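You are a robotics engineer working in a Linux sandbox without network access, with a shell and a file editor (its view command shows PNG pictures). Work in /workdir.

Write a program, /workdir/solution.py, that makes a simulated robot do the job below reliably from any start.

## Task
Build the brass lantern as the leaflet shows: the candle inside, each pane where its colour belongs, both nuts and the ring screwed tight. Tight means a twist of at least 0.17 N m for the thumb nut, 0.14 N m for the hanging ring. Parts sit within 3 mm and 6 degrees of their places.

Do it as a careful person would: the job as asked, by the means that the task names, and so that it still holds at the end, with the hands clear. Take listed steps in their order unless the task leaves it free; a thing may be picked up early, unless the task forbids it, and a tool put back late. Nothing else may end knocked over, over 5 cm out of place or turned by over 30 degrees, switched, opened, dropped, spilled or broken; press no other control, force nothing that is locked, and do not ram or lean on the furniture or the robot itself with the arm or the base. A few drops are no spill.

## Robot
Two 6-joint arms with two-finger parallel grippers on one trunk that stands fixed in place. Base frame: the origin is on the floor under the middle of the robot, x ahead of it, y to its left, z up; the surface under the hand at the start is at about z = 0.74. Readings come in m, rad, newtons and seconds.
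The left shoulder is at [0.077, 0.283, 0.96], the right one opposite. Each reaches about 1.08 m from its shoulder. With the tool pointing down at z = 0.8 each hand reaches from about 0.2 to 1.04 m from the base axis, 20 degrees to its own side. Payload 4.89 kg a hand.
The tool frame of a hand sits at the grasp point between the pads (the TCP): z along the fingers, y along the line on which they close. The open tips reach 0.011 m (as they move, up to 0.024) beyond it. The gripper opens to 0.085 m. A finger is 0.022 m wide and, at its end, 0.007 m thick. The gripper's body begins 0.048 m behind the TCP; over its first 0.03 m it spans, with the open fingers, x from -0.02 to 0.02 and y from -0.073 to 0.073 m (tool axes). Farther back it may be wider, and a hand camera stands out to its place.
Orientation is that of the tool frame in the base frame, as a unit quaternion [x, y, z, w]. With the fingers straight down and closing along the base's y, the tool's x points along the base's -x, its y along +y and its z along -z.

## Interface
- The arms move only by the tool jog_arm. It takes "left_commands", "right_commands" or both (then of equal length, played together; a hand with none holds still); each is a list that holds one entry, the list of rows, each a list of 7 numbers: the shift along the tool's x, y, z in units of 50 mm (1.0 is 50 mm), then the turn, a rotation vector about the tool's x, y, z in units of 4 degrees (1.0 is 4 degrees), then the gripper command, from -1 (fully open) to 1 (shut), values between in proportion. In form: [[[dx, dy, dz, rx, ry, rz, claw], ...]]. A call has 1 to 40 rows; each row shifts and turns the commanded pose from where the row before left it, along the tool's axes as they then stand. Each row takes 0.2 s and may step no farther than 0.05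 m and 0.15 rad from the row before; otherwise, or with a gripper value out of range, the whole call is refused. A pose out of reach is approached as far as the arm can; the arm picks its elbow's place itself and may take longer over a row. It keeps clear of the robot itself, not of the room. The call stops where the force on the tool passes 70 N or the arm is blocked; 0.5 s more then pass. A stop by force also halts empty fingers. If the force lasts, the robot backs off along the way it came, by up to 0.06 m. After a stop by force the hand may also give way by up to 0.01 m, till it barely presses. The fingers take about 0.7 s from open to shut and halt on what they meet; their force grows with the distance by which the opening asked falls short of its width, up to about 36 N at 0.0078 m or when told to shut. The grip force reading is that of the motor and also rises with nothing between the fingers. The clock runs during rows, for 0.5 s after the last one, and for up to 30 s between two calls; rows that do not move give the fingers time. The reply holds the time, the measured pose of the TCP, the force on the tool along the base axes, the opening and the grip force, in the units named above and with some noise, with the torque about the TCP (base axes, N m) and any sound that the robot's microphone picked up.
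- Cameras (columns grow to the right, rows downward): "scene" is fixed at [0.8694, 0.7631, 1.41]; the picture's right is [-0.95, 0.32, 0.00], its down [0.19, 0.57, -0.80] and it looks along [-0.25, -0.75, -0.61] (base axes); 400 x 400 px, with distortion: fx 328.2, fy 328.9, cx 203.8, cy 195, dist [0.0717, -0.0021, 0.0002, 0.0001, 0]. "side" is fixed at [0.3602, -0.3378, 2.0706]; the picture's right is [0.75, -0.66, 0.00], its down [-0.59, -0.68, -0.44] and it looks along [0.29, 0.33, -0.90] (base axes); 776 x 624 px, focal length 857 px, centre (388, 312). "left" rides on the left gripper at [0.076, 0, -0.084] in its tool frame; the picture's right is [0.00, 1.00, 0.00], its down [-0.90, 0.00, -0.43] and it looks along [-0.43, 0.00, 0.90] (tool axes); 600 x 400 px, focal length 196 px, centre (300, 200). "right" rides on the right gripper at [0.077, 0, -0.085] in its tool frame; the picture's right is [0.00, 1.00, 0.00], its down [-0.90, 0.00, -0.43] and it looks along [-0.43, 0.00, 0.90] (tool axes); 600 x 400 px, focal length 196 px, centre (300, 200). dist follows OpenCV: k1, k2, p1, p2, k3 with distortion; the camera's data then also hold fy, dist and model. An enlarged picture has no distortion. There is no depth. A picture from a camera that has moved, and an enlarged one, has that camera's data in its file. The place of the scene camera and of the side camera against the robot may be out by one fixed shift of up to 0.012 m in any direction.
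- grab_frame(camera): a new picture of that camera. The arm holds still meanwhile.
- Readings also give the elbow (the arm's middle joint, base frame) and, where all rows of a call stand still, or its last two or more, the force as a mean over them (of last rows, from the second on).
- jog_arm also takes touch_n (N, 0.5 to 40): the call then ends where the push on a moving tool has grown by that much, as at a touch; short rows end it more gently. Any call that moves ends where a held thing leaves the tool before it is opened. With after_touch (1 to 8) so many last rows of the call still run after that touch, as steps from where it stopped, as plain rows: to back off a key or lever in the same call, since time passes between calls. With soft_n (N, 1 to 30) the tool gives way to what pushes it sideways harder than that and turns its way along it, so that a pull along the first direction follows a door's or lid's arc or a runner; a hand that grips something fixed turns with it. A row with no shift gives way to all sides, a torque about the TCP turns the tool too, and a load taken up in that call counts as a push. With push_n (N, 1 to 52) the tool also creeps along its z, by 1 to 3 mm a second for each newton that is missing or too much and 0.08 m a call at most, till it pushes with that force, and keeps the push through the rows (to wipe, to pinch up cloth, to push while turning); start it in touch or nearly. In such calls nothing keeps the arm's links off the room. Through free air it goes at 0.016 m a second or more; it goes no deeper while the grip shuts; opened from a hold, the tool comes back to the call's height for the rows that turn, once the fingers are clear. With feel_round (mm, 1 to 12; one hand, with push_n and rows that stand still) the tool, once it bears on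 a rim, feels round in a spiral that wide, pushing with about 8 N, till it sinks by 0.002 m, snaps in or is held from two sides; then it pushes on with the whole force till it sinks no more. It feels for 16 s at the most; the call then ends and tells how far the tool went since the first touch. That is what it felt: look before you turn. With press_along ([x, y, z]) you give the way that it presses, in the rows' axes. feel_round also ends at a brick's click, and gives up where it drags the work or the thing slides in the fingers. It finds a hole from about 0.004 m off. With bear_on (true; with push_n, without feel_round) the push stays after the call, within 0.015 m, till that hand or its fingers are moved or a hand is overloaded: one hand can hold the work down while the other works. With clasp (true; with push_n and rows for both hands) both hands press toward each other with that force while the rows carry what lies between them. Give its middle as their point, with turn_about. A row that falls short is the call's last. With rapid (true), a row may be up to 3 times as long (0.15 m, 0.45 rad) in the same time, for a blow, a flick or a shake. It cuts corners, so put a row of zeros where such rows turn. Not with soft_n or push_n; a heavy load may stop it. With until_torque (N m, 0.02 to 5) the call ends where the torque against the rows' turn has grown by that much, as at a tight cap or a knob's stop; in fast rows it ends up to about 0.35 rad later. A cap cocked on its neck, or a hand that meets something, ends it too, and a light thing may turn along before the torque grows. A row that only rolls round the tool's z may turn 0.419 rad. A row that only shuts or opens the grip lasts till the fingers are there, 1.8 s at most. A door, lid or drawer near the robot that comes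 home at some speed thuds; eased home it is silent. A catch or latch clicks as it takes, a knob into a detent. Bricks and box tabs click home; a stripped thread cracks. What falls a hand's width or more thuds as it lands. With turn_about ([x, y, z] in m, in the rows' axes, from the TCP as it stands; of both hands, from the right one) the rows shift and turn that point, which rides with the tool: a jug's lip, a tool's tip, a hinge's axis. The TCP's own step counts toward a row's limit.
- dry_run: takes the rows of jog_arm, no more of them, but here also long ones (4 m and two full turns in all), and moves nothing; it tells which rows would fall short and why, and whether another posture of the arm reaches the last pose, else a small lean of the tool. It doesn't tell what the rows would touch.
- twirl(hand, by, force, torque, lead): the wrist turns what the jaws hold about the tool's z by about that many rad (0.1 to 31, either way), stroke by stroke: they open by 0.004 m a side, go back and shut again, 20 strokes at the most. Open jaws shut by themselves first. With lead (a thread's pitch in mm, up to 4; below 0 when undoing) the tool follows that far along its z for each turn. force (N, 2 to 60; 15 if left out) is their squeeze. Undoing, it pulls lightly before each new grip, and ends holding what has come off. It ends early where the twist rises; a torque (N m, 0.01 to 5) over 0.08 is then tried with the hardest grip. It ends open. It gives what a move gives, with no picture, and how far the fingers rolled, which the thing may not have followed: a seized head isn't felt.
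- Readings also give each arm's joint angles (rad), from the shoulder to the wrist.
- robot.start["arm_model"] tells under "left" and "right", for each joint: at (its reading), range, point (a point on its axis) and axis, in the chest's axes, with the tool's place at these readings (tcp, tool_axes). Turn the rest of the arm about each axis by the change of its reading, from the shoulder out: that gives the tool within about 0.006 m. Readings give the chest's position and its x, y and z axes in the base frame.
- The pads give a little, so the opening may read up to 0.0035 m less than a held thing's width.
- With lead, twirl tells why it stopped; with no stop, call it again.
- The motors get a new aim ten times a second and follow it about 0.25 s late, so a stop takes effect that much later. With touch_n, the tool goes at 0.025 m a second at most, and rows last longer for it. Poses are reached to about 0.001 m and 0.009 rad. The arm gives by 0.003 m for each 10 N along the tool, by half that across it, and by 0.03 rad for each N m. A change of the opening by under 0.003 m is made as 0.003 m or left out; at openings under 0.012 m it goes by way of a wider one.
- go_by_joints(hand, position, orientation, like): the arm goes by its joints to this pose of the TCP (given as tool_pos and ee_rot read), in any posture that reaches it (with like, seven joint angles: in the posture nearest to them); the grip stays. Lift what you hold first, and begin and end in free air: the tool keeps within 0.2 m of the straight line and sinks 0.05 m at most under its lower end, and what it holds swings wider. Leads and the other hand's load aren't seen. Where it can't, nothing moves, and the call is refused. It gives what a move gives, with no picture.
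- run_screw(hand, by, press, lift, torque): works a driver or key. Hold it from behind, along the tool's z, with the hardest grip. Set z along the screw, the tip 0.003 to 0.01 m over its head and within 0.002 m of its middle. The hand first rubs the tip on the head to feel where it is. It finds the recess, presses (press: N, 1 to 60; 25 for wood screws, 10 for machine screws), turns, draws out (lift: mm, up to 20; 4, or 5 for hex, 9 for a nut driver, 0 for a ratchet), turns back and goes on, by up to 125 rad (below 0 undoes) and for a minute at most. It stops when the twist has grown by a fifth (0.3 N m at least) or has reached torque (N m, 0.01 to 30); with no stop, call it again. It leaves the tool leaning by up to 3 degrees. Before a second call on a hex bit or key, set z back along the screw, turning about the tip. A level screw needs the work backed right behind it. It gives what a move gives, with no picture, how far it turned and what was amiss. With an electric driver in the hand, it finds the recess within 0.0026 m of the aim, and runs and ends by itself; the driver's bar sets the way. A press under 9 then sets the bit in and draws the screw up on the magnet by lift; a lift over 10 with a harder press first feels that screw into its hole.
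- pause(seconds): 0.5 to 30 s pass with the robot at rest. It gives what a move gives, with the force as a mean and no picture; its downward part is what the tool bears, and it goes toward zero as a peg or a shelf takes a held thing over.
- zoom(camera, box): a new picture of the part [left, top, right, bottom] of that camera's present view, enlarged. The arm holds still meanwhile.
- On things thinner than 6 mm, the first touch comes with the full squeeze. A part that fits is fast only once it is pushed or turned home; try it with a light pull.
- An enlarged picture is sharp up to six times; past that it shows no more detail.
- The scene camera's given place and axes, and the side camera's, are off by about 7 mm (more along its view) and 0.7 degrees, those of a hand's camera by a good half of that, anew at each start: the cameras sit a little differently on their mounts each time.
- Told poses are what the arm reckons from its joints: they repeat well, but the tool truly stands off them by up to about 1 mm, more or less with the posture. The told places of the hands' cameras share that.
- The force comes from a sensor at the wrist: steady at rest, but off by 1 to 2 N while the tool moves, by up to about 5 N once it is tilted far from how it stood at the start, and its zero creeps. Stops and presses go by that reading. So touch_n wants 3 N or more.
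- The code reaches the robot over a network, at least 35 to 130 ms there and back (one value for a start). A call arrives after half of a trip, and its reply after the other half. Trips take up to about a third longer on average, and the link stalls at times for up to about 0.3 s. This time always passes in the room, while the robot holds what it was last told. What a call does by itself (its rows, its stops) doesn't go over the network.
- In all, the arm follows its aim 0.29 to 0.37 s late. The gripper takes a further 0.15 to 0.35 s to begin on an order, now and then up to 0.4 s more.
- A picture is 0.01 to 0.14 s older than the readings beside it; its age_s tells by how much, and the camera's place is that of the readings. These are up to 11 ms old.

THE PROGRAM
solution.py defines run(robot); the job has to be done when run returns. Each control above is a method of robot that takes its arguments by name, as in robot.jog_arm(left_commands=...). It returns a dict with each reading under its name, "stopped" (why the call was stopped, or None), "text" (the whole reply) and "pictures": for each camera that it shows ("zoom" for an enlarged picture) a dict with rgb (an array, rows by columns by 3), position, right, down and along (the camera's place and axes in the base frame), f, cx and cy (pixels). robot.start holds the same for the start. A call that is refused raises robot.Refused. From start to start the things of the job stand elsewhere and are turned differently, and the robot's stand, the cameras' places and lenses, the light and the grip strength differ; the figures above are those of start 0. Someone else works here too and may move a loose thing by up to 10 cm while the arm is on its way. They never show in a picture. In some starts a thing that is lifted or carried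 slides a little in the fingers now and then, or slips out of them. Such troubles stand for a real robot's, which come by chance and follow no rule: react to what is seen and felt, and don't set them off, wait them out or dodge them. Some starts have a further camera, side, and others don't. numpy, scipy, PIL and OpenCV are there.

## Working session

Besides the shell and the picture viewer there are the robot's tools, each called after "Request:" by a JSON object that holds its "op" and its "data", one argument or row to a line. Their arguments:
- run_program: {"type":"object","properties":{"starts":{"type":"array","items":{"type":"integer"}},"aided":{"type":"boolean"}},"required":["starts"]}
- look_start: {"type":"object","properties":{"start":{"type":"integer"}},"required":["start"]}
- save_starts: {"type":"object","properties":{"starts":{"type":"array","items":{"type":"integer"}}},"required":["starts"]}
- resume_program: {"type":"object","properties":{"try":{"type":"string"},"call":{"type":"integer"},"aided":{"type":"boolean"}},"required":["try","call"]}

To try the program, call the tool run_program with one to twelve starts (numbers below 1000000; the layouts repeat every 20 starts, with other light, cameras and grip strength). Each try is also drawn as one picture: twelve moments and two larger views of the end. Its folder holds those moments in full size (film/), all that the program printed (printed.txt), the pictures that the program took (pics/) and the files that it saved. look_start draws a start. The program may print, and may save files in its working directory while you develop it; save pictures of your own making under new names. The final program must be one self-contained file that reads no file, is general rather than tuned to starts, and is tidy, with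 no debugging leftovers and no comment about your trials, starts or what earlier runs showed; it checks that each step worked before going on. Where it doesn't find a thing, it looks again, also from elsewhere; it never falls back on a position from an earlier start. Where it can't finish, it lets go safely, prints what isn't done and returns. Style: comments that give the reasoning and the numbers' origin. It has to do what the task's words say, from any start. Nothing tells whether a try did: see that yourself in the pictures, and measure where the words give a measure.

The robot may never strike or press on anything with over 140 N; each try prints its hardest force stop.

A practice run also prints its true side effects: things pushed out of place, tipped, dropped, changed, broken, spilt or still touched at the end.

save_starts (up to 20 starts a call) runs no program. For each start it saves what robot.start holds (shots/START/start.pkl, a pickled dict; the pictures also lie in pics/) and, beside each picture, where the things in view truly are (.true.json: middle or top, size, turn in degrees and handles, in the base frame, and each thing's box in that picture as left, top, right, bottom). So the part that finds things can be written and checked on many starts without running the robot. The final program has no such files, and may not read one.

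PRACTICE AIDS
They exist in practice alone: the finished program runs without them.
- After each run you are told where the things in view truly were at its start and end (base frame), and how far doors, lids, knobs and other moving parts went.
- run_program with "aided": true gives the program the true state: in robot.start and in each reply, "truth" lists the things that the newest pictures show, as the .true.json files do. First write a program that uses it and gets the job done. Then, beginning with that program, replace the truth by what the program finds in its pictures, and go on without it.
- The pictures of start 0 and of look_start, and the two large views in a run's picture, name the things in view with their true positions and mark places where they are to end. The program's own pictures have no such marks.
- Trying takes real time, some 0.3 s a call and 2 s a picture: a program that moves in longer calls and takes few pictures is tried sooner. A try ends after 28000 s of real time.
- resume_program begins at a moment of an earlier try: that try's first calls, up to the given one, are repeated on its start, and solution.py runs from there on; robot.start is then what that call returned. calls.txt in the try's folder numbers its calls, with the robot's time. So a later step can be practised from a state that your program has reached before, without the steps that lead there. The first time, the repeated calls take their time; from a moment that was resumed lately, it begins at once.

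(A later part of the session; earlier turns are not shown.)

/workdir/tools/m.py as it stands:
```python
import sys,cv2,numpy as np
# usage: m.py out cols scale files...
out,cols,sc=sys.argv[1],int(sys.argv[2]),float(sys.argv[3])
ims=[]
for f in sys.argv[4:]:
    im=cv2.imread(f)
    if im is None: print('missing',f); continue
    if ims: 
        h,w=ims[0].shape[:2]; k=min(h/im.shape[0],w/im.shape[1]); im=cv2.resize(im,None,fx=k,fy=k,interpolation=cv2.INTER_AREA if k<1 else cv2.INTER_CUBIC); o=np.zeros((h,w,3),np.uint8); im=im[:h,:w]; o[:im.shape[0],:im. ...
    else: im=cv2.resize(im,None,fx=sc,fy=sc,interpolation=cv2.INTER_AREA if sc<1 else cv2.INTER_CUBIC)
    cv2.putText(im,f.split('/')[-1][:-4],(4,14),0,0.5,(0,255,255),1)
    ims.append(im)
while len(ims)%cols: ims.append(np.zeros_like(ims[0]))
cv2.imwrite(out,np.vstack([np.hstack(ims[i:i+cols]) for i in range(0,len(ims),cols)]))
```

```bash
cd /workdir; sed -n 260,420p runs/018_start124/log.txt | grep -v "^    \[\|^SPOT\|^PANE\|^FALLEN" | cut -c1-200; python tools/m.py v/a.png 2 0.8 runs/018_start124/029_seen_pane.jpg runs/018_start124/054_seen_pane.jpg runs/018_start124/027_held_pane.jpg runs/018_start124/022_seen_pane.jpg; cat src/c_vision.py
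```

```text
LANTERN 0.823757748571455 [ 0.21  0.55 -0.  ] [-0.    0.    0.05]
FOUND frame [819.49  24.87]; candle [819.49  24.87]; red pane [794.3   68.35]; roof [ 680.24 -270.93]; rack [810.4  343.08]; rack [ 850.85 -239.1 ]; blue pane [836.71 272.84]; green pane [784.1  413.3
PLAN red pane 0 6.4 right
LOCATE 072_locate_pane red pane q 0.57  moved [0.79 0.8  0.  ] [ 0.59  0.   -2.05]
LOCATE 073_locate_pane red pane q 0.52  moved [-1.56  0.49 -0.  ] [-0.33 -0.   -0.06]
OWN 074_own_frame frame q 0.9  moved [ 0.17 -1.    0.  ] [ 0.    0.   -4.32]
SIDE 075_side_frame frame q 0.89  moved [ 0.96 -0.82  0.1 ] [-0.02  0.01 -0.15]
HELD 076_held_pane pane q 0.86 [0.77, 0.93] moved [-2.98 -0.   -0.21] [-0.    0.36 -0.  ]
MISS [-0.21 -0.12 -0.22] [-0.12  0.38  4.37]
OWN 078_own_frame frame q 0.91  moved [-0.26  0.13 -0.  ] [ 0.    0.   -0.11]
SIDE 079_side_frame frame q 0.88  moved [ 1.13 -0.97 -0.02] [-0.01  0.02 -0.05]
HELD 080_held_pane pane q 0.86 [0.78, 0.92] moved [-0.34 -0.    0.17] [-0.    0.05 -0.  ]
MISS [-0.03  0.24  0.31] [0.08 0.05 0.2 ]
TOUCH 0.8
SIDE 082_side_frame frame q 0.89  moved [ 1.11 -0.95 -0.01] [-0.02  0.01 -0.04]
SEEN 083_seen_pane pane q 0.77  moved [-0.08 -0.05 -0.13] [-0.  0.  0.]
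PLAN green pane 0 1.8 left
LOCATE 084_locate_pane green pane q 0.83  moved [0.03 0.8  0.  ] [ 0.06 -0.    0.68]
OWN 085_own_frame frame q 0.89  moved [ 1.17 -1.01  0.  ] [-0.   -0.   -0.06]
SIDE 086_side_frame frame q 0.9  moved [-0.85  0.07 -0.29] [-0.03  0.02 -0.  ]
HELD 087_held_pane pane q 0.81 [0.79, 0.84] moved [0.68 0.   0.92] [ 0.   -0.04 -0.  ]
MISS [ 1.88 -0.94  0.19] [-0.06 -0.14  0.19]
OWN 089_own_frame frame q 0.91  moved [-0.07 -0.    0.  ] [-0.   -0.   -0.06]
SIDE 090_side_frame frame q 0.89  moved [-0.74  0.13 -0.34] [-0.02  0.    0.01]
HELD 091_held_pane pane q 0.82 [0.81, 0.83] moved [0.22 0.   0.34] [ 0.   -0.35 -0.  ]
MISS [-0.18  0.09  0.11] [ 0.01 -0.24 -0.02]
TOUCH 1.0
SIDE 093_side_frame frame q 0.87  moved [-0.82  0.   -0.47] [-0.04  0.02  0.07]
SEEN 094_seen_pane pane q 0.64  moved [0.01 0.04 0.75] [-0.  0. -0.]
PLAN green pane 0 10.6 right
LOCATE 095_locate_pane green pane q 0.91  moved [0.43 0.97 0.  ] [0.65 0.   0.14]
OWN 096_own_frame frame q 0.88  moved [-1.25  0.68  0.  ] [0.   0.   0.13]
SIDE 097_side_frame frame q 0.88  moved [ 1.39 -0.48 -0.03] [-0.01  0.01 -0.05]
HELD 098_held_pane pane q 0.91 [0.9, 0.93] moved [-0.78 -0.    1.12] [-0.    0.29  0.  ]
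MISS [ 0.3  -0.81  1.23] [-0.03  0.25 -0.32]
OWN 100_own_frame frame q 0.85  moved [0.08 0.16 0.  ] [-0.    0.    0.03]
SIDE 101_side_frame frame q 0.88  moved [ 1.32 -0.64 -0.02] [-0.01  0.01 -0.07]
HELD 102_held_pane pane q 0.91 [0.9, 0.92] moved [0.08 0.   0.13] [ 0.   -0.04  0.  ]
MISS [-0.3  -0.47  0.26] [-0.03  0.05 -0.03]
TOUCH 5.9
PUSHED 5.8
SIDE 104_side_frame frame q 0.84  moved [ 1.28 -0.69 -0.07] [-0.02 -0.   -0.06]
SEEN 105_seen_pane pane q 0.71  moved [ 0.2  -0.19  0.04] [0. 0. 0.]
PLAN blue pane 0 1.8 right
LOCATE 106_locate_pane blue pane q 0.94  moved [ 0.1   0.02 -0.  ] [ 0.1 -0.  -0. ]
OWN 107_own_frame frame q 0.87  moved [0.01 0.15 0.  ] [ 0.   -0.    0.08]
SIDE 108_side_frame frame q 0.87  moved [ 1.34 -1.29 -0.19] [-0.04  0.01 -0.09]
HELD 109_held_pane pane q 0.76 [0.69, 0.82] moved [-0.61 -0.   -4.52] [-0.    0.02 -0.  ]
MISS [-0.84 -0.29 -4.68] [-0.09  0.04  0.04]
OWN 111_own_frame frame q 0.85  moved [0.12 0.02 0.  ] [ 0.   -0.   -0.12]
SIDE 112_side_frame frame q 0.88  moved [ 1.23 -1.32 -0.21] [-0.04  0.02 -0.02]
HELD 113_held_pane pane q 0.78 [0.74, 0.81] moved [-0.04 -0.    0.1 ] [-0.    0.01 -0.  ]
MISS [ 0.03 -0.33  0.17] [-0.09  0.05  0.2 ]
TOUCH 1.0
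SIDE 115_side_frame frame q 0.87  moved [ 1.25 -1.25 -0.11] [-0.03  0.01 -0.04]
SEEN 116_seen_pane pane q 0.83  moved [-0.15 -0.1  -0.68] [ 0. -0. -0.]
PLAN blue pane 0 2.5 left
LOCATE 117_locate_pane blue pane q 0.89  moved [ 0.19 -0.64 -0.  ] [-0.69 -0.    0.5 ]


# ---------------------------------------------------------------- pictures

def told_mount(side):
    """Where a hand camera is said to sit in the tool frame (it looks back at the fingers by 25.47 degrees)."""
    s, c = np.sin(np.radians(25.47)), np.cos(np.radians(25.47))
    T = pose((76.7 * MM, 0, {"left": -85.15, "right": -85.87}[side] * MM))
    T[:3, :3] = [[0, -c, -s], [1, 0, 0], [0, -s, c]]
    return T


def behind(eye, points, others):
    """Which points the others, given as (shape, pose), hide from the eye."""
    return np.any([shape.crossed(apply(inv(T), eye), apply(inv(T), points)) for shape, T in others], axis=0)


class View:
    """A picture of a hand camera, with the pose of the tool that took it."""

    def __init__(self, picture, hand):
        u, _, v = np.linalg.svd(np.array([picture[k] for k in ("right", "down", "along")], float).T)
        told = pose(picture["position"])
        told[:3, :3] = u @ v
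        self.tool = told @ inv(told_mount(hand.side))
        self.hand = hand
        self.gripper = gripper_shape(hand.width, 1.0)
        self.f = picture["f"]
        self.centre = np.array([picture["cx"], picture["cy"]]) - 0.5
        self.image = cv2.GaussianBlur(picture["rgb"].astype("f4"), (0, 0), 0.7)
        self.size = np.array(self.image.shape[1::-1])
        self.grains = {}

    @property
    def camera(self):
        return self.tool @ self.hand.mount

    def project(self, points):
        p = apply(inv(self.camera), points)
        return p[..., :2] / np.maximum(p[..., 2:], 1e-3) * self.f + self.centre

    def shows(self, uv, border=1):
        return ((uv > border) & (uv < self.size - 1 - border)).all(-1)

    def pixel(self, point):
        """The width that one pixel covers at this point."""
        return max(apply(inv(self.camera), point)[2], 0.02) / self.f

    def hidden(self, points, others=()):
        """Which points lie behind the gripper or behind the others."""
        return behind(self.camera[:3, 3], points, [(self.gripper, self.tool), *others])

    def edges(self, shape, T, others=(), spacing=6):
        """The edges that should show if the shape stood at T, as points some pixels apart:
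        their places in the shape, their normals in the picture, and which lie on the outline."""
        step = max(spacing * self.pixel(apply(T, shape.middle)), 0.5 * MM)
        edge, share, outer = shape.samples(apply(inv(T), self.camera[:3, 3]), step)
        local = shape.point(edge, share)
        uv = self.project(apply(T, local))
        ahead = self.project(apply(T, local + 1e-4 * unit((shape.end - shape.start)[edge])))
        keep = self.shows(uv, 5) & ~self.hidden(apply(T, local), others)
        return local[keep], (unit(ahead - uv)[:, ::-1] * [1, -1])[keep], outer[keep]

    def grain(self, blur):
        """The direction of the edge at each pixel as a vector of twice its angle: of length near 1
        on a clear edge and 0 on plain ground. Hue counts more than brightness, which shadows change."""
        if blur in self.grains:
            return self.grains[blur]
        log = np.log(self.image + 12)
        tones = np.dstack([log[..., 0] - log[..., 1], log[..., 2] - log[..., 1], 0.6 * log[..., 1]])
        tones = cv2.GaussianBlur(tones, (0, 0), max(0.6 * blur, 0.5))
        gx, gy = (cv2.Sobel(tones, cv2.CV_32F, dx, 1 - dx) / 8 for dx in (1, 0))
        parts = [(gx * gx - gy * gy).sum(2), 2 * (gx * gy).sum(2), (gx * gx + gy * gy).sum(2)]
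        parts = cv2.GaussianBlur(np.dstack(parts), (0, 0), max(0.5 * blur, 0.5))
        faint = 0.04 / (1 + 0.6 * blur)
        self.grains[blur] = parts[..., :2] / (parts[..., 2:] + faint ** 2)
        return self.grains[blur]

    def agreement(self, grain, uv, normals):
        """1 where the picture has an edge with this normal at uv, 0 on plain ground, -1 across an edge."""
        at = np.clip(np.rint(uv).astype(int), 0, self.size - 1)
        doubled = np.stack([normals[..., 0] ** 2 - normals[..., 1] ** 2, 2 * normals[..., 0] * normals[..., 1]], -1)
        return (grain[at[..., 1], at[..., 0]] * doubled).sum(-1) * self.shows(uv)

    def nearest_edges(self, uv, normals, reach):
        """How far along its normal the best edge near each point lies (pixels), and its strength."""
        steps = np.arange(-reach - 1, reach + 1.01, 0.5)
        line = uv[:, None] + steps[:, None] * normals[:, None]
        profile = 0
        for aside in (-1.5, 0, 1.5):
            at = (line + aside * (normals[:, ::-1] * [1, -1])[:, None]).astype("f4")
            profile = profile + cv2.remap(self.image, at[..., 0], at[..., 1], cv2.INTER_CUBIC) / 3
        slope, steps = np.linalg.norm(profile[:, 2:] - profile[:, :-2], axis=2), steps[1:-1]
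        before, peak, after = slope[:, :-2], slope[:, 1:-1], slope[:, 2:]
        score = peak * (peak >= before) * (peak >= after) * np.exp(-(steps[1:-1] / reach) ** 2)
        i, k = np.arange(len(uv)), score.argmax(1)
        bend = np.minimum(before - 2 * peak + after, -1e-6)[i, k]
        return steps[k + 1] + 0.25 * (before - after)[i, k] / bend, score[i, k]


def grid(span, step, axes):
    """Shifts on a grid of this half width, along the given directions."""
    line = np.arange(-int(span / step), int(span / step) + 1) * step
    return np.stack(np.meshgrid(*[line] * len(axes)), -1).reshape(-1, len(axes)) @ np.asarray(axes, float)


def spun(T, shape, degrees):
    """The pose, turned by each of these angles about the vertical through the shape's middle."""
    middle = apply(T, shape.middle)
    return [flat(*middle, np.radians(a)) @ pose(-middle) @ T for a in degrees]


def weights(outer):
    """Edges within the outline are often faint on plain brass, so they count less."""
    return np.where(outer, 1.0, 0.4)


def match(views, shape, guesses, span, axes=np.eye(3)[:2], others=()):
    """The guess, shifted by up to span along the axes, whose edges agree best with the pictures."""
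    step = span / 10
    shifts = grid(span, step, axes)
    middle = apply(guesses[0], shape.middle)
    grains = [v.grain(max(1, round(step / v.pixel(middle)))) for v in views]
    best = (-np.inf, guesses[0])
    for T in guesses:
        total, count = np.zeros(len(shifts)), 1e-9
        for view, grain in zip(views, grains):
            local, normals, outer = view.edges(shape, T, others, 8)
            uv = view.project(apply(T, local) + shifts[:, None])
            total += view.agreement(grain, uv, normals) @ weights(outer)
            count += weights(outer).sum()
        if total.max() / count > best[0]:
            best = (total.max() / count, shifted(T, shifts[total.argmax()]))
    return best[1]


def fit(views, shape, T, slack, pivot=None, others=(), reaches=(7, 4, 3, 2, 2)):
    """Draws the shape's edges onto those of the pictures. slack tells how far (mm, degrees) it may
    shift along and turn about the axes of the pivot, by default the base axes through its middle."""
    pivot = pose(apply(T, shape.middle)) if pivot is None else pivot
    scale = np.maximum(slack, 1e-6) * np.repeat([MM, np.radians(1)], 3)

    def moved(x):
        return pivot @ pose(*np.split(x * scale, 2)) @ inv(pivot) @ T

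    x = np.zeros(6)
    for reach in reaches:
        rows = []
        for view in views:
            local, normals, outer = view.edges(shape, moved(x), others)
            if len(local):
                uv = view.project(apply(moved(x), local))
                off, strength = view.nearest_edges(uv, normals, reach)
                slopes = [((view.project(apply(moved(x + 1e-3 * e), local)) - uv) * normals).sum(1) / 1e-3
                          for e in np.eye(6)]
                rows.append(np.c_[np.transpose(slopes), off, weights(outer) * (strength > 3)])
        if not rows:
            break
        rows = np.vstack(rows)
        J, off, dx = rows[:, :6], rows[:, 6], np.zeros(6)
        for _ in range(10):
            # Neighbouring points share their errors, so each counts as if it were 2 pixels uncertain.
            w = rows[:, 7] / (1 + ((J @ dx - off) / (0.35 * reach)) ** 2) ** 2 / 4
            dx = np.linalg.solve(J.T @ (J * w[:, None]) + np.eye(6), J.T @ (w * off) - x)
        x = x + dx
    return moved(x)


def likeness(views, shape, T, others=()):
    """How well the outline is borne out: about 0.8 for a thing that is there, under 0.3 for none."""
    scores = []
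    for view in views:
        local, normals, outer = view.edges(shape, T, others)
        scores += list(view.agreement(view.grain(1), view.project(apply(T, local)), normals)[outer])
    return np.sum(scores) / max(len(scores), 15)


def follow(views, shape, T, slack, others, pivot=None, axes=np.eye(3)[:2]):
    """The likeness and pose of a thing that should be at T. It may have slid along the axes: a place
    up to 10 or 25 mm off is believed if clearly less of the outline is missing there. A pane also
    fits nearly as well 4 mm off, by the other edge of its border."""
    T = fit(views, shape, T, slack, pivot, others, (12, 7, 4, 3, 2, 2))
    quality = likeness(views, shape, T, others)
    searches = [(0.01, 0.7), (0.025, 0.7)] * bool(quality < 0.8) + [(0.005, 1.05)] * (shape is PANE)
    for span, missing in searches:
        far = fit(views, shape, match(views, shape, [T], span, axes, others), slack, pivot, others)
        if 1 - likeness(views, shape, far, others) < missing * (1 - quality):
            quality, T = likeness(views, shape, far, others), far
    return quality, T
```

View /workdir/v/a.png

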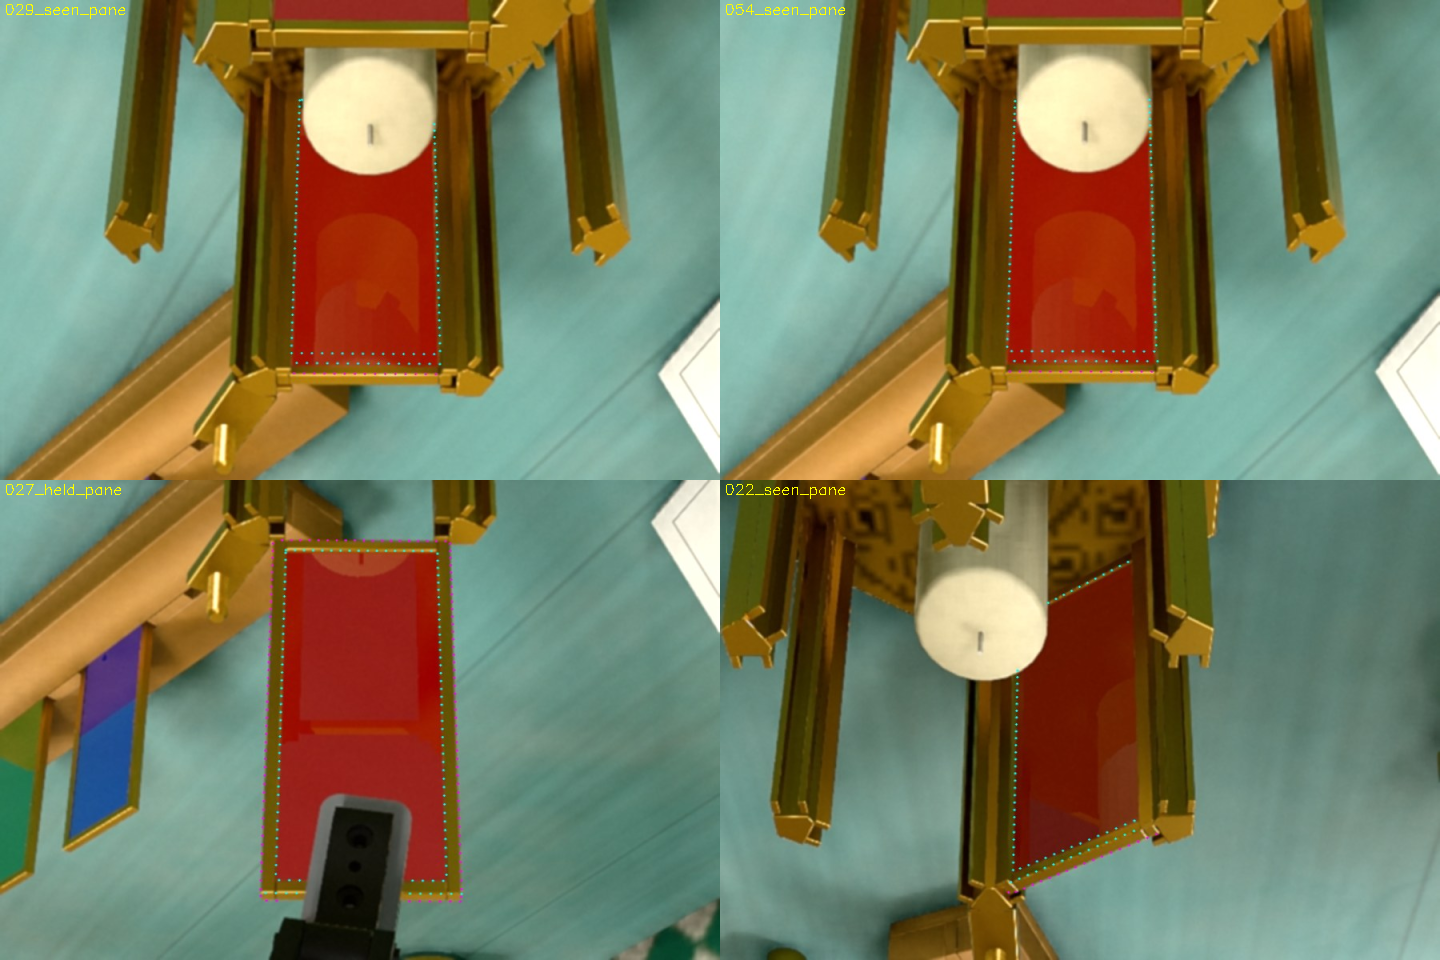

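```bash
cd /workdir; cp -r src old/src_run018; cat > solution.py <<'EOF'
import numpy as np
def run(robot):
    def go(tag, rows, **k):
        r=robot.jog_arm(left_commands=[rows], **k)
        print(tag, k, 't',r['time'],'Tz',r['left_torque'][2],'q7',r['left_joint angles'][-1],'w',r['left_gripper_width'],'ff',r['left_finger_force'],'STOP' if r['stopped'] else '', (r['stopped'] or '')[:40])
        return r
    def row(a,c): return [0,0,0,0,0,np.degrees(a)/4,c]
    op=1-2*36/85
    def regrip(to=1.5):
        r=go('open',[row(0,op)])
        d=r['left_joint angles'][-1]-to
        n=int(abs(d)/0.28)+1
        go('back',[row(d/n,op)]*n)
        return go('shut',[row(0,1)])
    for step,n in ((0.035,20),(0.14,8),(0.28,6)):
        for thr in (0.19,0.22,0.25,0.3):
            regrip()
            go(f'TEST step {step}',[row(step,1)]*n,until_torque=thr)
    regrip()
    go('open',[row(0,op)])
    r=robot.twirl(hand='left',by=1.0,force=60,torque=0.3)
    print(r['text'][:900])
    regrip(0)
    for i in range(12): go('undo',[row(-0.05,1)])
EOF
```

```text
(no output)
```

Request:
{"op": "resume_program", "data": {
  "try": "018_start135",
  "call": 436
}}

```text
start 135: the program ran to its end; ended at 1021 s after 68 calls; force stops 0; side effects: lantern nut0 is still touched; picture: runs/019_start135/film.png
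truly, at the start (base frame, m): lantern frame middle [0.593, 0.124, 0.814], turned -85.0 degrees; green pane middle [0.739, 0.393, 0.802], turned -94.0 degrees; red pane middle [0.734, 0.319, 0.802], turned -94.0 degrees; blue pane middle [0.728, 0.244, 0.802], turned -94.0 degrees; red pane middle [0.734, -0.075, 0.802], turned -78.0 degrees; blue pane middle [0.749, -0.149, 0.802], turned -78.0 degrees; green pane middle [0.765, -0.222, 0.802], turned -78.0 degrees; pillar candle middle [0.767, 0.069, 0.776], turned 164.0 degrees; lantern roof middle [0.561, -0.276, 0.781], turned 173.0 degrees; thumb nut middle [0.611, 0.305, 0.755], turned 51.0 degrees; thumb nut middle [0.595, 0.252, 0.755], turned 99.0 degrees; hanging ring middle [0.587, -0.041, 0.748], turned -43.0 degrees; pane rack middle [0.734, 0.319, 0.753], turned -94.0 degrees; pane rack middle [0.749, -0.149, 0.753], turned -78.0 degrees
truly, at the end (base frame, m): lantern frame middle [0.593, 0.124, 0.814], turned -85.0 degrees; green pane middle [0.644, 0.128, 0.818], turned 95.0 degrees; red pane middle [0.622, 0.083, 0.818], turned -145.0 degrees; blue pane middle [0.614, 0.169, 0.818], turned 155.0 degrees; red pane middle [0.564, 0.165, 0.818], turned 35.0 degrees; blue pane middle [0.573, 0.077, 0.818], turned -25.0 degrees; green pane middle [0.543, 0.119, 0.818], turned 95.0 degrees; pillar candle middle [0.593, 0.123, 0.8], turned 154.0 degrees; lantern roof middle [0.594, 0.123, 0.915], turned -85.0 degrees; thumb nut middle [0.6, 0.044, 0.892], turned -52.0 degrees; thumb nut middle [0.595, 0.252, 0.755], turned 99.0 degrees; hanging ring middle [0.587, -0.041, 0.748], turned -43.0 degrees; pane rack middle [0.75, -0.149, 0.753], turned -78.0 degrees; pane rack middle [0.733, 0.319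, 0.753], turned -94.0 degrees; leaflet middle [0.968, 0.111, 0.873], turned -98.0 degrees

shut {} t 978.6 Tz -0.01 q7 1.503 w 0.0248 ff 20.6  
TEST step 0.28 {'until_torque': 0.22} t 979.5 Tz -0.12 q7 1.408 w 0.0248 ff 21.3 STOP stopped in row 2 (left hand): the torque
open {} t 980.8 Tz 0.01 q7 1.417 w 0.036 ff 0.1  
back {} t 981.7 Tz 0.01 q7 1.504 w 0.036 ff 0.0  
shut {} t 983.1 Tz 0.01 q7 1.504 w 0.0248 ff 20.8  
TEST step 0.28 {'until_torque': 0.25} t 985.9 Tz 0.19 q7 -0.178 w 0.0248 ff 20.5  
open {} t 987.2 Tz 0.02 q7 -0.182 w 0.036 ff 0.1  
back {} t 989.2 Tz 0.01 q7 1.506 w 0.036 ff 0.1  
shut {} t 990.5 Tz 0.01 q7 1.506 w 0.0248 ff 20.5  
TEST step 0.28 {'until_torque': 0.3} t 992.8 Tz 0.18 q7 -0.175 w 0.0248 ff 20.8  
open {} t 994.0 Tz 0.02 q7 -0.176 w 0.036 ff 0.1  
back {} t 995.9 Tz 0.02 q7 1.503 w 0.036 ff 0.0  
shut {} t 997.1 Tz 0.02 q7 1.501 w 0.0248 ff 20.5  
open {} t 998.4 Tz 0.02 q7 1.501 w 0.036 ff 0.0  
time: 1006.3
left_tool_pos: [0.6019, 0.0442, 0.9169]
left_ee_rot: [-0.051, 0.999, -0.004, -0.001]
left_contact_force: [0.4, 0.5, 0.6]
left_mean force: [0.34, 0.26, 0.66]
left_torque: [-0.03, 0.06, 0.02]
left_gripper_width: 0.038
left_finger_force: 0.1
left_joint angles: [0.4, 0.478, 0.0, 1.564, 2.044, 1.564, 0.499]
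left_elbow: [0.238, 0.3369, 1.337]
right_tool_pos: [0.4495, -0.521, 1.0603]
right_ee_rot: [-0.001, 1.0, 0.0, 0.001]
right_contact_force: [1.0, 0.7, 0.0]
right_mean force: [1.02, 0.77, 0.19]
right_torque: [-0.11, 0.15, -0.01]
right_gripper_width: 0.0853
right_finger_force: 0.0
right_joint angles: [-0.593, -0.255, 0.0, 2.004, 1.751, 1.571, -0.595]
right_elbow: [-0.0251, -0.354, 1.3711]
chest position: [-0.0002, 0.0001, 0.9598]
chest axes: [[1.0, 0.0, 0.0], [0.0, 1.0, 0.0], [0.0, 0.0, 1.0]]
fingers rolled: 0.995
strokes: 1
open {} t 1007.8 Tz 0.02 q7 0.499 w 0.0348 ff 0.1  
back {} t 1008.9 Tz 0.01 q7 -0.002 w 0.0348 ff 0.0  
shut {} t 1010.1 Tz 0.04 q7 0.0 w 0.0248 ff 20.9  
undo {} t 1011.0 Tz -0.14 q7 0.047 w 0.0248 ff 20.6  
undo {} t 1011.9 Tz -0.15 q7 0.096 w 0.0248 ff 20.8  
undo {} t 1012.7 Tz -0.09 q7 0.147 w 0.0248 ff 20.5  
undo {} t 1013.6 Tz -0.08 q7 0.192 w 0.0248 ff 21.3  
undo {} t 1014.5 Tz -0.13 q7 0.243 w 0.0248 ff 21.3  
undo {} t 1015.3 Tz -0.11 q7 0.295 w 0.0248 ff 20.8  
undo {} t 1016.2 Tz -0.19 q7 0.344 w 0.0248 ff 20.4  
undo {} t 1017.0 Tz -0.12 q7 0.396 w 0.0248 ff 20.9  
undo {} t 1017.9 Tz -0.11 q7 0.443 w 0.0248 ff 21.0  
undo {} t 1018.8 Tz -0.1 q7 0.494 w 0.0248 ff 20.5  
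undo {} t 1019.6 Tz -0.11 q7 0.546 w 0.0248 ff 21.3  
undo {} t 1020.5 Tz -0.14 q7 0.592 w 0.0248 ff 20.6
```

```bash
cd /workdir; grep TEST runs/019_start135/printed.txt; for s in 120 124 127 129 131 135 136 138; do grep -m1 -o "finger_force[^,]*" runs/018_start$s/log.txt; done
```

```text
TEST step 0.035 {'until_torque': 0.19} t 915.3 Tz -0.13 q7 1.251 w 0.0248 ff 21.1 STOP stopped in row 8 (left hand): the torque
TEST step 0.035 {'until_torque': 0.22} t 922.7 Tz -0.1 q7 1.197 w 0.0248 ff 20.8 STOP stopped in row 10 (left hand): the torqu
TEST step 0.035 {'until_torque': 0.25} t 933.4 Tz 0.15 q7 0.808 w 0.0248 ff 21.0  
TEST step 0.035 {'until_torque': 0.3} t 944.4 Tz 0.2 q7 0.806 w 0.0248 ff 20.6  
TEST step 0.14 {'until_torque': 0.19} t 949.2 Tz -0.11 q7 1.452 w 0.0248 ff 21.1 STOP stopped in row 2 (left hand): the torque
TEST step 0.14 {'until_torque': 0.22} t 954.8 Tz -0.12 q7 0.808 w 0.0248 ff 20.9 STOP stopped in row 7 (left hand): the torque
TEST step 0.14 {'until_torque': 0.25} t 961.7 Tz 0.15 q7 0.38 w 0.0248 ff 20.7  
TEST step 0.14 {'until_torque': 0.3} t 969.7 Tz 0.15 q7 0.382 w 0.0248 ff 21.2  
TEST step 0.28 {'until_torque': 0.19} t 975.2 Tz -0.11 q7 1.435 w 0.0248 ff 20.9 STOP stopped in row 2 (left hand): the torque
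TEST step 0.28 {'until_torque': 0.22} t 979.5 Tz -0.12 q7 1.408 w 0.0248 ff 21.3 STOP stopped in row 2 (left hand): the torque
TEST step 0.28 {'until_torque': 0.25} t 985.9 Tz 0.19 q7 -0.178 w 0.0248 ff 20.5  
TEST step 0.28 {'until_torque': 0.3} t 992.8 Tz 0.18 q7 -0.175 w 0.0248 ff 20.8  
```

```bash
cd /workdir; cat src/a_geom.py src/e_survey.py; cat tools/build.sh tools/sub.py
```

```text
from functools import cached_property, lru_cache
from itertools import permutations, product

import numpy as np
import cv2
from scipy.optimize import least_squares
from scipy.spatial.transform import Rotation

MM = 0.001
UP = np.array([0.0, 0.0, 1.0])


# ---------------------------------------------------------------- poses (4 x 4 matrices)

def pose(p=(0, 0, 0), rotvec=(0, 0, 0)):
    T = np.eye(4)
    T[:3, :3] = cv2.Rodrigues(np.asarray(rotvec, float))[0]
    T[:3, 3] = p
    return T


def flat(x, y, z, yaw=0.0):
    """An upright pose."""
    return pose((x, y, z), (0, 0, yaw))


def inv(T):
    out = np.eye(4)
    out[:3, :3] = T[:3, :3].T
    out[:3, 3] = -T[:3, :3].T @ T[:3, 3]
    return out


def apply(T, points):
    return np.asarray(points, float) @ T[:3, :3].T + T[:3, 3]


def shifted(T, by):
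    """The pose moved along the base axes."""
    return pose(by) @ T


def rotvec(T):
    return Rotation.from_matrix(T[:3, :3]).as_rotvec()


def yaw_of(T):
    return np.arctan2(T[1, 0], T[0, 0])


def wrap(angle, period=2 * np.pi):
    return (angle + period / 2) % period - period / 2


def norm(v):
    return float(np.linalg.norm(v))


def unit(v):
    return v / np.maximum(np.linalg.norm(v, axis=-1, keepdims=True), 1e-12)


def first(option):
    return option[0]


# ---------------------------------------------------------------- shapes

class Solid:
    """A convex body between two outlines of equally many corners (given in mm)."""

    def __init__(self, lower, upper, smooth=False, drawn=True):
        n = len(lower)
        self.corners = np.vstack([lower, upper]).astype(float) * MM
        nxt = np.roll(np.arange(n), -1)
        faces = [[i, j, j + n, i + n] for i, j in enumerate(nxt)]
        faces += [list(range(n)), list(range(n, 2 * n))]
        middle = self.corners.mean(0)
        normals = []
        for face in faces:
            v = self.corners[face] - self.corners[face].mean(0)
            normal = unit(np.cross(v, np.roll(v, -1, 0)).sum(0))
            normals.append(normal * np.sign(normal @ (self.corners[face[0]] - middle)))
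        self.normals = np.array(normals)
        self.offsets = np.array([self.corners[f].mean(0) @ m for f, m in zip(faces, normals)])
        # An edge: its two corners, its two faces, and whether it shows only as an outline.
        self.edges = []
        for i, j in enumerate(nxt if drawn else ()):
            self.edges += [(i, j, i, n, 0), (i + n, j + n, i, n + 1, 0), (j, j + n, i, j, smooth)]

    def crossed(self, eye, rays, reach, shrink):
        """Which of the rays from the eye enter the body before `reach` times their length."""
        along = rays @ self.normals.T
        gap = self.offsets - shrink - self.normals @ eye
        t = gap / np.where(np.abs(along) < 1e-12, 1e-12, along)
        enter = np.where(along < 0, t, 0).max(1)
        leave = np.where(along >= 0, t, reach).min(1)
        return enter < np.minimum(leave, reach)


def polygon(radius, n, phase=0.0):
    a = phase + np.arange(n) * 2 * np.pi / n
    return radius * np.c_[np.cos(a), np.sin(a)]


def prism(outline, z0, z1, top=None, **kw):
    top = outline if top is None else top
    return Solid(np.c_[outline, np.full(len(outline), z0)], np.c_[top, np.full(len(top), z1)], **kw)


def cylinder(radius, z0, z1, at=(0, 0), n=24, top_radius=None):
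    return prism(polygon(radius, n) + at, z0, z1, polygon(top_radius or radius, n) + at, smooth=True)


def rectangle(x0, x1, y0, y1):
    return np.array([[x0, y0], [x1, y0], [x1, y1], [x0, y1]], float)


def turned(outline, degrees):
    c, s = np.cos(np.radians(degrees)), np.sin(np.radians(degrees))
    return np.asarray(outline, float) @ np.array([[c, s], [-s, c]])


class Shape:
    """Solids, and closed lines on their faces (holes, borders) as (corners in mm, face normal)."""

    def __init__(self, solids, lines=()):
        self.solids = solids
        rows = [(*s.corners[a], *s.corners[b], *s.normals[f], *s.normals[g], smooth)
                for s in solids for a, b, f, g, smooth in s.edges]
        for corners, normal in lines:
            c = np.asarray(corners, float) * MM
            rows += [(*a, *b, *normal, *normal, 0) for a, b in zip(c, np.roll(c, -1, 0))]
        rows = np.array(rows, float).reshape(-1, 13)
        self.start, self.end, self.face_a, self.face_b = np.split(rows[:, :12], 4, axis=1)
        self.smooth = rows[:, 12] > 0
        self.corners = np.vstack([s.corners for s in solids])
        self.middle = (self.corners.min(0) + self.corners.max(0)) / 2
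        self.radius = np.linalg.norm(self.corners - self.middle, axis=1).max()

    def crossed(self, eye, points, reach=1.0, shrink=0.15 * MM):
        rays = points - eye
        out = np.linalg.norm(np.cross(unit(rays), self.middle - eye), axis=1) < self.radius
        if out.any():
            out[out] = np.any([s.crossed(eye, rays[out], reach, shrink) for s in self.solids], axis=0)
        return out

    def distance(self, points):
        """How far outside each point lies: exact before a face, too little beyond an edge."""
        return np.min([(points @ s.normals.T - s.offsets).max(-1) for s in self.solids], axis=0)

    @cached_property
    def wire(self):
        """Points some 3 mm apart on all edges."""
        points = np.vstack([np.linspace(a, b, int(norm(b - a) / 0.003) + 2) for a, b in zip(self.start, self.end)])
        return points[np.unique(np.rint(points / 0.003), axis=0, return_index=True)[1]]

    def samples(self, eye, spacing):
        """Points on the edges seen from the eye: edge number, share of its length, and whether
        the background lies beside the point."""
        to_eye = eye - self.start
        front_a = (self.face_a * to_eye).sum(1) > 0
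        front_b = (self.face_b * to_eye).sum(1) > 0
        outline = front_a != front_b
        length = np.linalg.norm(self.end - self.start, axis=1) * (outline | (front_a & ~self.smooth))
        marks = np.arange(spacing / 2, length.sum(), spacing)
        ends = np.cumsum(length)
        edge = np.searchsorted(ends, marks)
        share = 1 - (ends[edge] - marks) / length[edge]
        seen = ~self.crossed(eye, self.point(edge, share))
        edge, share = edge[seen], share[seen]
        points = self.point(edge, share)
        outward = unit(np.cross((self.end - self.start)[edge], points - eye))
        outward *= np.where((outward * (self.face_a + self.face_b)[edge]).sum(1) < 0, -1, 1)[:, None]
        return edge, share, outline[edge] & ~self.crossed(eye, points + 0.6 * MM * outward, 10.0, 0.0)

    def point(self, edge, share):
        return self.start[edge] + share[:, None] * (self.end - self.start)[edge]


# ---------------------------------------------------------------- a plan of the table

CELL = 3 * MM
PLAN = np.stack(np.meshgrid(np.arange(0.3, 1.14, CELL), np.arange(-0.72, 0.84, CELL), indexing="ij"), -1)


# Hues are log(red / green) and log(blue / green), less those of the table.
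def bare(red, blue):
    return np.hypot(red / 0.17, blue / 0.09) < 1


def covered(red, blue):
    return ~bare(red, blue)


# Brass and wood lie at red 0.25 to 0.7 and blue under -0.2. Glass pales where it is seen at a slant.
GLASS = {"red": lambda red, blue: (red > np.minimum(0.55 - 0.5 * blue, 0.8)) & (blue < 0.1),
         "green": lambda red, blue: (red < 0.1) & (blue < -0.15),
         "blue": lambda red, blue: blue > 0.3}


def distance_to(mask):
    return cv2.distanceTransform((~mask).astype("u1"), cv2.DIST_L2, 5) * CELL


class Survey:
    """Wide pictures from several places. Where none of them shows bare table, something stands."""

    def __init__(self, views):
        self.views = views
        self.layers = []
        rows, columns = np.mgrid[2:400:4, 2:600:4]
        for view in views:
            log = np.log(view.image + 12)
            rays = np.c_[(np.c_[columns.ravel(), rows.ravel()] - view.centre) / view.f, np.ones(rows.size)]
            fingers = view.hidden(apply(view.camera, 0.25 * rays)).reshape(rows.shape).astype("u1")
            shown = 1 - cv2.resize(cv2.dilate(fingers, np.ones((7, 7))), (600, 400))
            self.layers.append(np.dstack([log[..., 0] - log[..., 1], log[..., 2] - log[..., 1], shown]).astype("f4"))
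        # Each camera has its own colour cast. Most of what lies straight ahead of the robot is table.
        ahead = self.level(0)[:, (abs(PLAN[..., 0] - 0.72) < 0.17) & (abs(PLAN[..., 1]) < 0.5)]
        for view, layer in zip(views, self.layers):
            cells = ahead[[v.hand is view.hand for v in views]]
            layer[..., :2] -= np.median(cells[cells[..., 2] > 0.99][:, :2], axis=0)
        self.bare = self.share(0, bare) > 0.3
        _, patches, stats, _ = cv2.connectedComponentsWithStats(self.bare.astype("u1"))
        largest = cv2.findNonZero((patches == 1 + stats[1:, cv2.CC_STAT_AREA].argmax()).astype("u1"))
        hull = cv2.fillConvexPoly(np.zeros(patches.shape, "u1"), cv2.convexHull(largest), 1)
        self.inland = distance_to(hull == 0)    # how far each cell lies from the table's edge

    def level(self, height):
        """For each picture and each cell of the plan, this high over the table: the two hues, and
        whether the picture shows the place."""
        (x, y), out = PLAN[0, 0], []
        to_base = np.array([[0, CELL, x], [CELL, 0, y], [0, 0, TABLE + height], [0, 0, 1]])
        for view, layer in zip(self.views, self.layers):
            lens = np.array([[view.f, 0, view.centre[0]], [0, view.f, view.centre[1]], [0, 0, 1]])
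            out.append(cv2.warpPerspective(layer, lens @ inv(view.camera)[:3] @ to_base, PLAN.shape[1::-1],
                                           flags=cv2.INTER_LINEAR | cv2.WARP_INVERSE_MAP))
        return np.array(out)

    def share(self, height, test, least=1):
        """The share of the pictures, counted as at least so many, in which each cell's hues pass the test."""
        red, blue, shown = np.moveaxis(self.level(height), -1, 0)
        return (test(red, blue) & (shown > 0.99)).sum(0) / np.maximum((shown > 0.99).sum(0), least)

    def thicker_than(self, width):
        """The cells that belong to covered patches at least this wide, such as the leaflet or a tin."""
        return distance_to(distance_to(self.share(0.01, covered) < 0.7) > width / 2) < width / 2 + 3 * CELL

    def hide(self, *things):
        """Blanks things that are accounted for, so that what lies behind them is judged by other pictures."""
        for thing, (view, layer) in product(things, zip(self.views, self.layers)):
            mask = np.zeros(layer.shape[:2], "u1")
            for solid in thing.kind.shape.solids:
                uv = np.clip(view.project(apply(thing.pose, solid.corners)), -1e4, 1e4)
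                cv2.fillConvexPoly(mask, cv2.convexHull(np.rint(uv).astype("i4")), 1)
            layer[cv2.dilate(mask, np.ones((5, 5))) > 0, 2] = 0

    def guesses(self, kind, rest, heights):
        """For each cell: how well the kind's cross-sections, with clear table round them, fit there
        (0 to 1), and at which yaw."""
        reach = np.linalg.norm(apply(rest, kind.shape.corners)[:, :2], axis=1).max()
        n = int(reach / CELL) + 6
        near = np.stack(np.meshgrid(*[np.arange(-n, n + 1) * CELL] * 2, indexing="ij"), -1)
        yaws = np.arange(0, kind.period if rest is UPRIGHT else 2 * np.pi, max(0.09, 2 * CELL / reach))
        turns = [cv2.getRotationMatrix2D((n, n), np.degrees(a), 1) for a in yaws]
        scores = 0
        for height in np.array(heights) * MM:
            filled = np.clip(2 * self.share(height, covered) - 1, 0, 1).astype("f4")
            inside = kind.shape.distance(apply(inv(rest), np.dstack([near, np.full(near.shape[:2], height)]))) <= 0
            rim = abs(distance_to(inside) - 3 * CELL) < 1.5 * CELL
            kernel = inside / inside.sum() - rim / rim.sum()
            scores = scores + np.array([cv2.filter2D(filled, -1, cv2.warpAffine(kernel, M, kernel.shape)) for M in turns])
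        return scores.max(0) / len(heights), yaws[scores.argmax(0)]

    def find(self, wanted, known, widest=0.2):
        """Looks for the wanted kinds (a list, with repeats) and adds what it finds to the known things.
        Cross-sections tell where to look; the edges there tell what it is and how it rests."""
        wanted = list(wanted)
        options = [(kind, rest, *self.guesses(kind, rest, heights))
                   for kind in dict.fromkeys(wanted) for rest, heights in kind.rests]
        searched = (self.inland > 0.015) & ~self.thicker_than(widest)
        spots = np.max([scores for _, _, scores, _ in options], axis=0, initial=0) * searched
        for _ in range(len(wanted) + 4):
            if not wanted or spots.max() < 0.3:
                break
            away = np.linalg.norm(PLAN - PLAN[np.unravel_index(spots.argmax(), spots.shape)], axis=2)
            results = []
            for kind, rest, scores, yaws in options:
                cell = np.unravel_index((scores * (away < 0.015)).argmax(), away.shape)
                if kind in wanted and scores[cell] > 0.5 * spots.max():
                    guess = flat(*PLAN[cell], TABLE, yaws[cell]) @ rest
                    results.append((*settle(self.views, kind, guess, outlines(known)), kind))
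            quality, T, kind = max(results, key=lambda r: r[0], default=(0, None, None))
            TRACE('spot', round(spots.max(), 2), PLAN[np.unravel_index(spots.argmax(), spots.shape)], [(k.name, round(T[2, 2]), round(float(q), 2)) for q, T, k in results])
            spots[away < min(kind.shape.radius for kind in wanted) + 0.01] = 0
            if quality > 0.45:
                known.append(Thing(kind, T))
                wanted.remove(kind)
                self.hide(known[-1])
                spots[np.linalg.norm(PLAN - known[-1].middle[:2], axis=2) < kind.shape.radius] = 0

    def find_panes(self, known):
        """Adds the panes that stand in the racks, whose three slots are 75 mm apart."""
        for T in [t.pose @ flat(x, 0, RACK_FLOOR) for t in known if t.kind is rack for x in (-0.075, 0, 0.075)]:
            others = outlines(known)
            leaning = fit(self.views, PANE, T, (1, 1, 0, 3, 1, 0), T, others, (3, 2, 2))
            TRACE('pane', round(float(likeness(self.views, PANE, leaning, others)), 2), self.colour(T, others))
            if likeness(self.views, PANE, leaning, others) > 0.58 and self.colour(T, others):
                known.append(Thing(pane, T, self.colour(T, others)))
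                self.hide(known[-1])

    def find_fallen(self, colour, known):
        """Adds a pane that has fallen and may rest any way round. It is looked for at the places
        where the pictures agree most on its colour, with table behind them."""
        test, others, heights = GLASS[colour], outlines(known), np.arange(0.002, 0.12, 0.012)
        votes = np.array([cv2.blur(self.share(h, test, 3), (7, 7)) * (self.inland > 0.03 + 2 * h) for h in heights])
        # Bare table speaks against the glass. Other colours hardly do: they may hide it or shine through.
        masks = [np.select([test(red, blue), bare(red, blue)], [1, -1], -0.2).astype("f4") * shown
                 for red, blue, shown in (np.moveaxis(layer, -1, 0) for layer in self.layers)]
        results = []
        for _ in range(5):
            level, *cell = np.unravel_index(votes.argmax(), votes.shape)
            spot = PLAN[tuple(cell)]
            T = cover(self.views, masks, (*spot, TABLE + heights[level]))
            T = fit(self.views, PANE, T, (2, 2, 2, 4, 4, 4), others=others, reaches=(3, 2, 2, 2))
            results.append((likeness(self.views, PANE, T, others) * (self.colour(T, others) == colour), T))
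            TRACE('fallen', colour, round(votes.max(), 2), spot, round(heights[level], 3), round(float(likeness(self.views, PANE, T, others)), 2), self.colour(T, others))
            votes[:, np.linalg.norm(PLAN - spot, axis=2) < 0.03] = 0
        quality, T = max(results, key=first)
        if quality > 0.55:
            # Heights come out some 2 mm wrong, too much for taking a pane off the table.
            heights = apply(T, PANE.corners)[:, 2] - TABLE
            T = raised(T, max(-heights.min(), 0))
            if heights.max() < 0.011:
                T = flat(*apply(T, PANE.middle)[:2], TABLE, yaw_of(T)) @ lying(54, 2)
            known.append(Thing(pane, T if T[2, 2] > 0 else T @ END_OVER_END, colour))
            self.hide(known[-1])

    def colour(self, T, others):
        """The colour of the glass of a pane at T, or None. A picture counts as much as it faces the glass."""
        points = apply(T, [(x, 0, z) for x in (-0.01, 0, 0.01) for z in np.arange(0.03, 0.1, 0.01)])
        votes = dict.fromkeys(GLASS, 0)
        for view, layer in zip(self.views, self.layers):
            uv = view.project(points)
            column, row = np.rint(uv[view.shows(uv) & ~view.hidden(points, others)]).astype(int).T
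            facing = abs(unit(points.mean(0) - view.camera[:3, 3]) @ T[:3, 1])
            for name, test in GLASS.items():
                votes[name] += facing * test(*layer[row, column, :2].T).sum()
        return max(votes, key=votes.get) if max(votes.values()) > 0.5 else None

    def clutter(self):
        """Points on top of whatever else stands on the table. Seen from above and before, a column
        over the leaflet looks covered to any height, so nothing is taken to be steeper than 2.5 in 1."""
        depth = distance_to(self.bare)
        standing = (self.inland > 0.015) & (depth > 2 * CELL)
        top = np.zeros(standing.shape)
        for height in np.arange(0.01, 0.25, 0.015):
            standing &= (self.share(height, covered) > 0.8) & (2.5 * depth > height)
            top[standing] = height
        return np.dstack([PLAN, TABLE + top])[::2, ::2][top[::2, ::2] > 0]


def cover(views, masks, middle, count=2000):
    """The pose of a pane near this middle whose glass covers the most of the masks and whose border
    lies on edges. Of many random poses, the best twentieth is kept and varied, each time by less."""
    rng = np.random.default_rng(0)
    glass = np.array([(x, 0, z) for x in np.linspace(-16, 16, 4) for z in np.linspace(-46, 46, 8)]) * MM
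    border = [(22 * s, 0, z) for s in (1, -1) for z in np.linspace(-48, 48, 9)]
    border = np.array(border + [(x, 0, 52 * s) for s in (1, -1) for x in np.linspace(-18, 18, 4)]) * MM
    onward = border + MM * np.repeat([UP, (1, 0, 0)], (18, 8), axis=0)
    places, turns = np.tile(middle, (count, 1)), Rotation.from_quat(rng.normal(size=(count, 4)))
    for spread in 0.78 ** np.arange(12):
        places = places + rng.normal(0, 0.014 * spread, (count, 3))
        turns = Rotation.from_rotvec(rng.normal(0, 0.25 * spread, (count, 3))) * turns
        axes, score = turns.as_matrix(), 0
        places[:, 2] = np.maximum(places[:, 2], TABLE + np.abs(axes[:, 2]) @ np.ptp(PANE.corners, axis=0) / 2)
        for view, mask in zip(views, masks):
            inner, a, b = (view.project(places[:, None] + p @ axes.transpose(0, 2, 1)) for p in (glass, border, onward))
            facing = np.abs((axes[..., 1] * unit(places - view.camera[:3, 3])).sum(1))
            score = score + facing * cv2.remap(mask, inner.astype("f4"), None, cv2.INTER_LINEAR).mean(1)
            score = score + view.agreement(view.grain(2), a, unit(b - a)[..., ::-1] * [1, -1]).mean(1)
        best = np.argsort(-score)[:count // 20].repeat(20)
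        places, turns = places[best], turns[best]
    return pose(places[0], turns[0].as_rotvec()) @ pose(-PANE.middle)


def settle(views, kind, T, others):
    """The pose near T, on the table, that the pictures bear out best, and how well they do."""
    views = [v for v in views if v.shows(v.project(apply(T, kind.shape.middle)))]
    spin = 0 if kind.round and T[2, 2] > 0.9 else 2
    angles = np.degrees(4 * MM / kind.shape.radius) * np.arange(-spin, spin + 1)
    T = match(views, kind.shape, spun(T, kind.shape, angles), 0.008, others=others)
    T = fit(views, kind.shape, T, (4, 4, 0, 0, 0, 2 * spin), others=others, reaches=(7, 4, 3, 2, 2))
    return likeness(views, kind.shape, T, others), T


def calibrate(hand, views, T):
    """Sets the hand's camera mount by pictures of the frame from three sides, and gives the frame's pose.
    The told mount is some 4 mm and 0.4 degrees out, which is more than the grooves allow."""
    marks, seen = FRAME.corners[::7], []
    for view in views:
        own = match([view], FRAME, spun(T, FRAME, (-4, 0, 4)), 0.02)
        own = fit([view], FRAME, own, (10, 10, 10, 1, 1, 5), reaches=(10, 7, 4, 3, 2, 2))
        seen.append(view.project(apply(own, marks)))

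    def misses(x):
        """x: the change of the mount and of the frame's place, in mm and mrad."""
        hand.mount = told_mount(hand.side) @ pose(x[:3] * MM, x[3:6] * MM)
        points = apply(T @ flat(x[6] * MM, x[7] * MM, 0, x[8] * MM), marks)
        return np.r_[np.ravel([v.project(points) - uv for v, uv in zip(views, seen)]), 0.3 * x[:6]]

    x = least_squares(misses, np.zeros(9)).x
    return misses(x).std(), T @ flat(x[6] * MM, x[7] * MM, 0, x[8] * MM)
#!/bin/bash
cd /workdir; cat src/[a-h]_*.py src/z_dev.py $1 > solution.py; python3 -m py_compile solution.py && python3 -m pyflakes solution.py 2>/dev/null | head
def sub(p,pairs):
    s=open(p).read()
    for a,b in pairs:
        assert s.count(a)==1,(p,a,s.count(a))
        s=s.replace(a,b)
    open(p,'w').write(s)
def part(p,a,b):
    s=open(p).read(); i=s.index(a); return s[i:s.index(b,i)]
```

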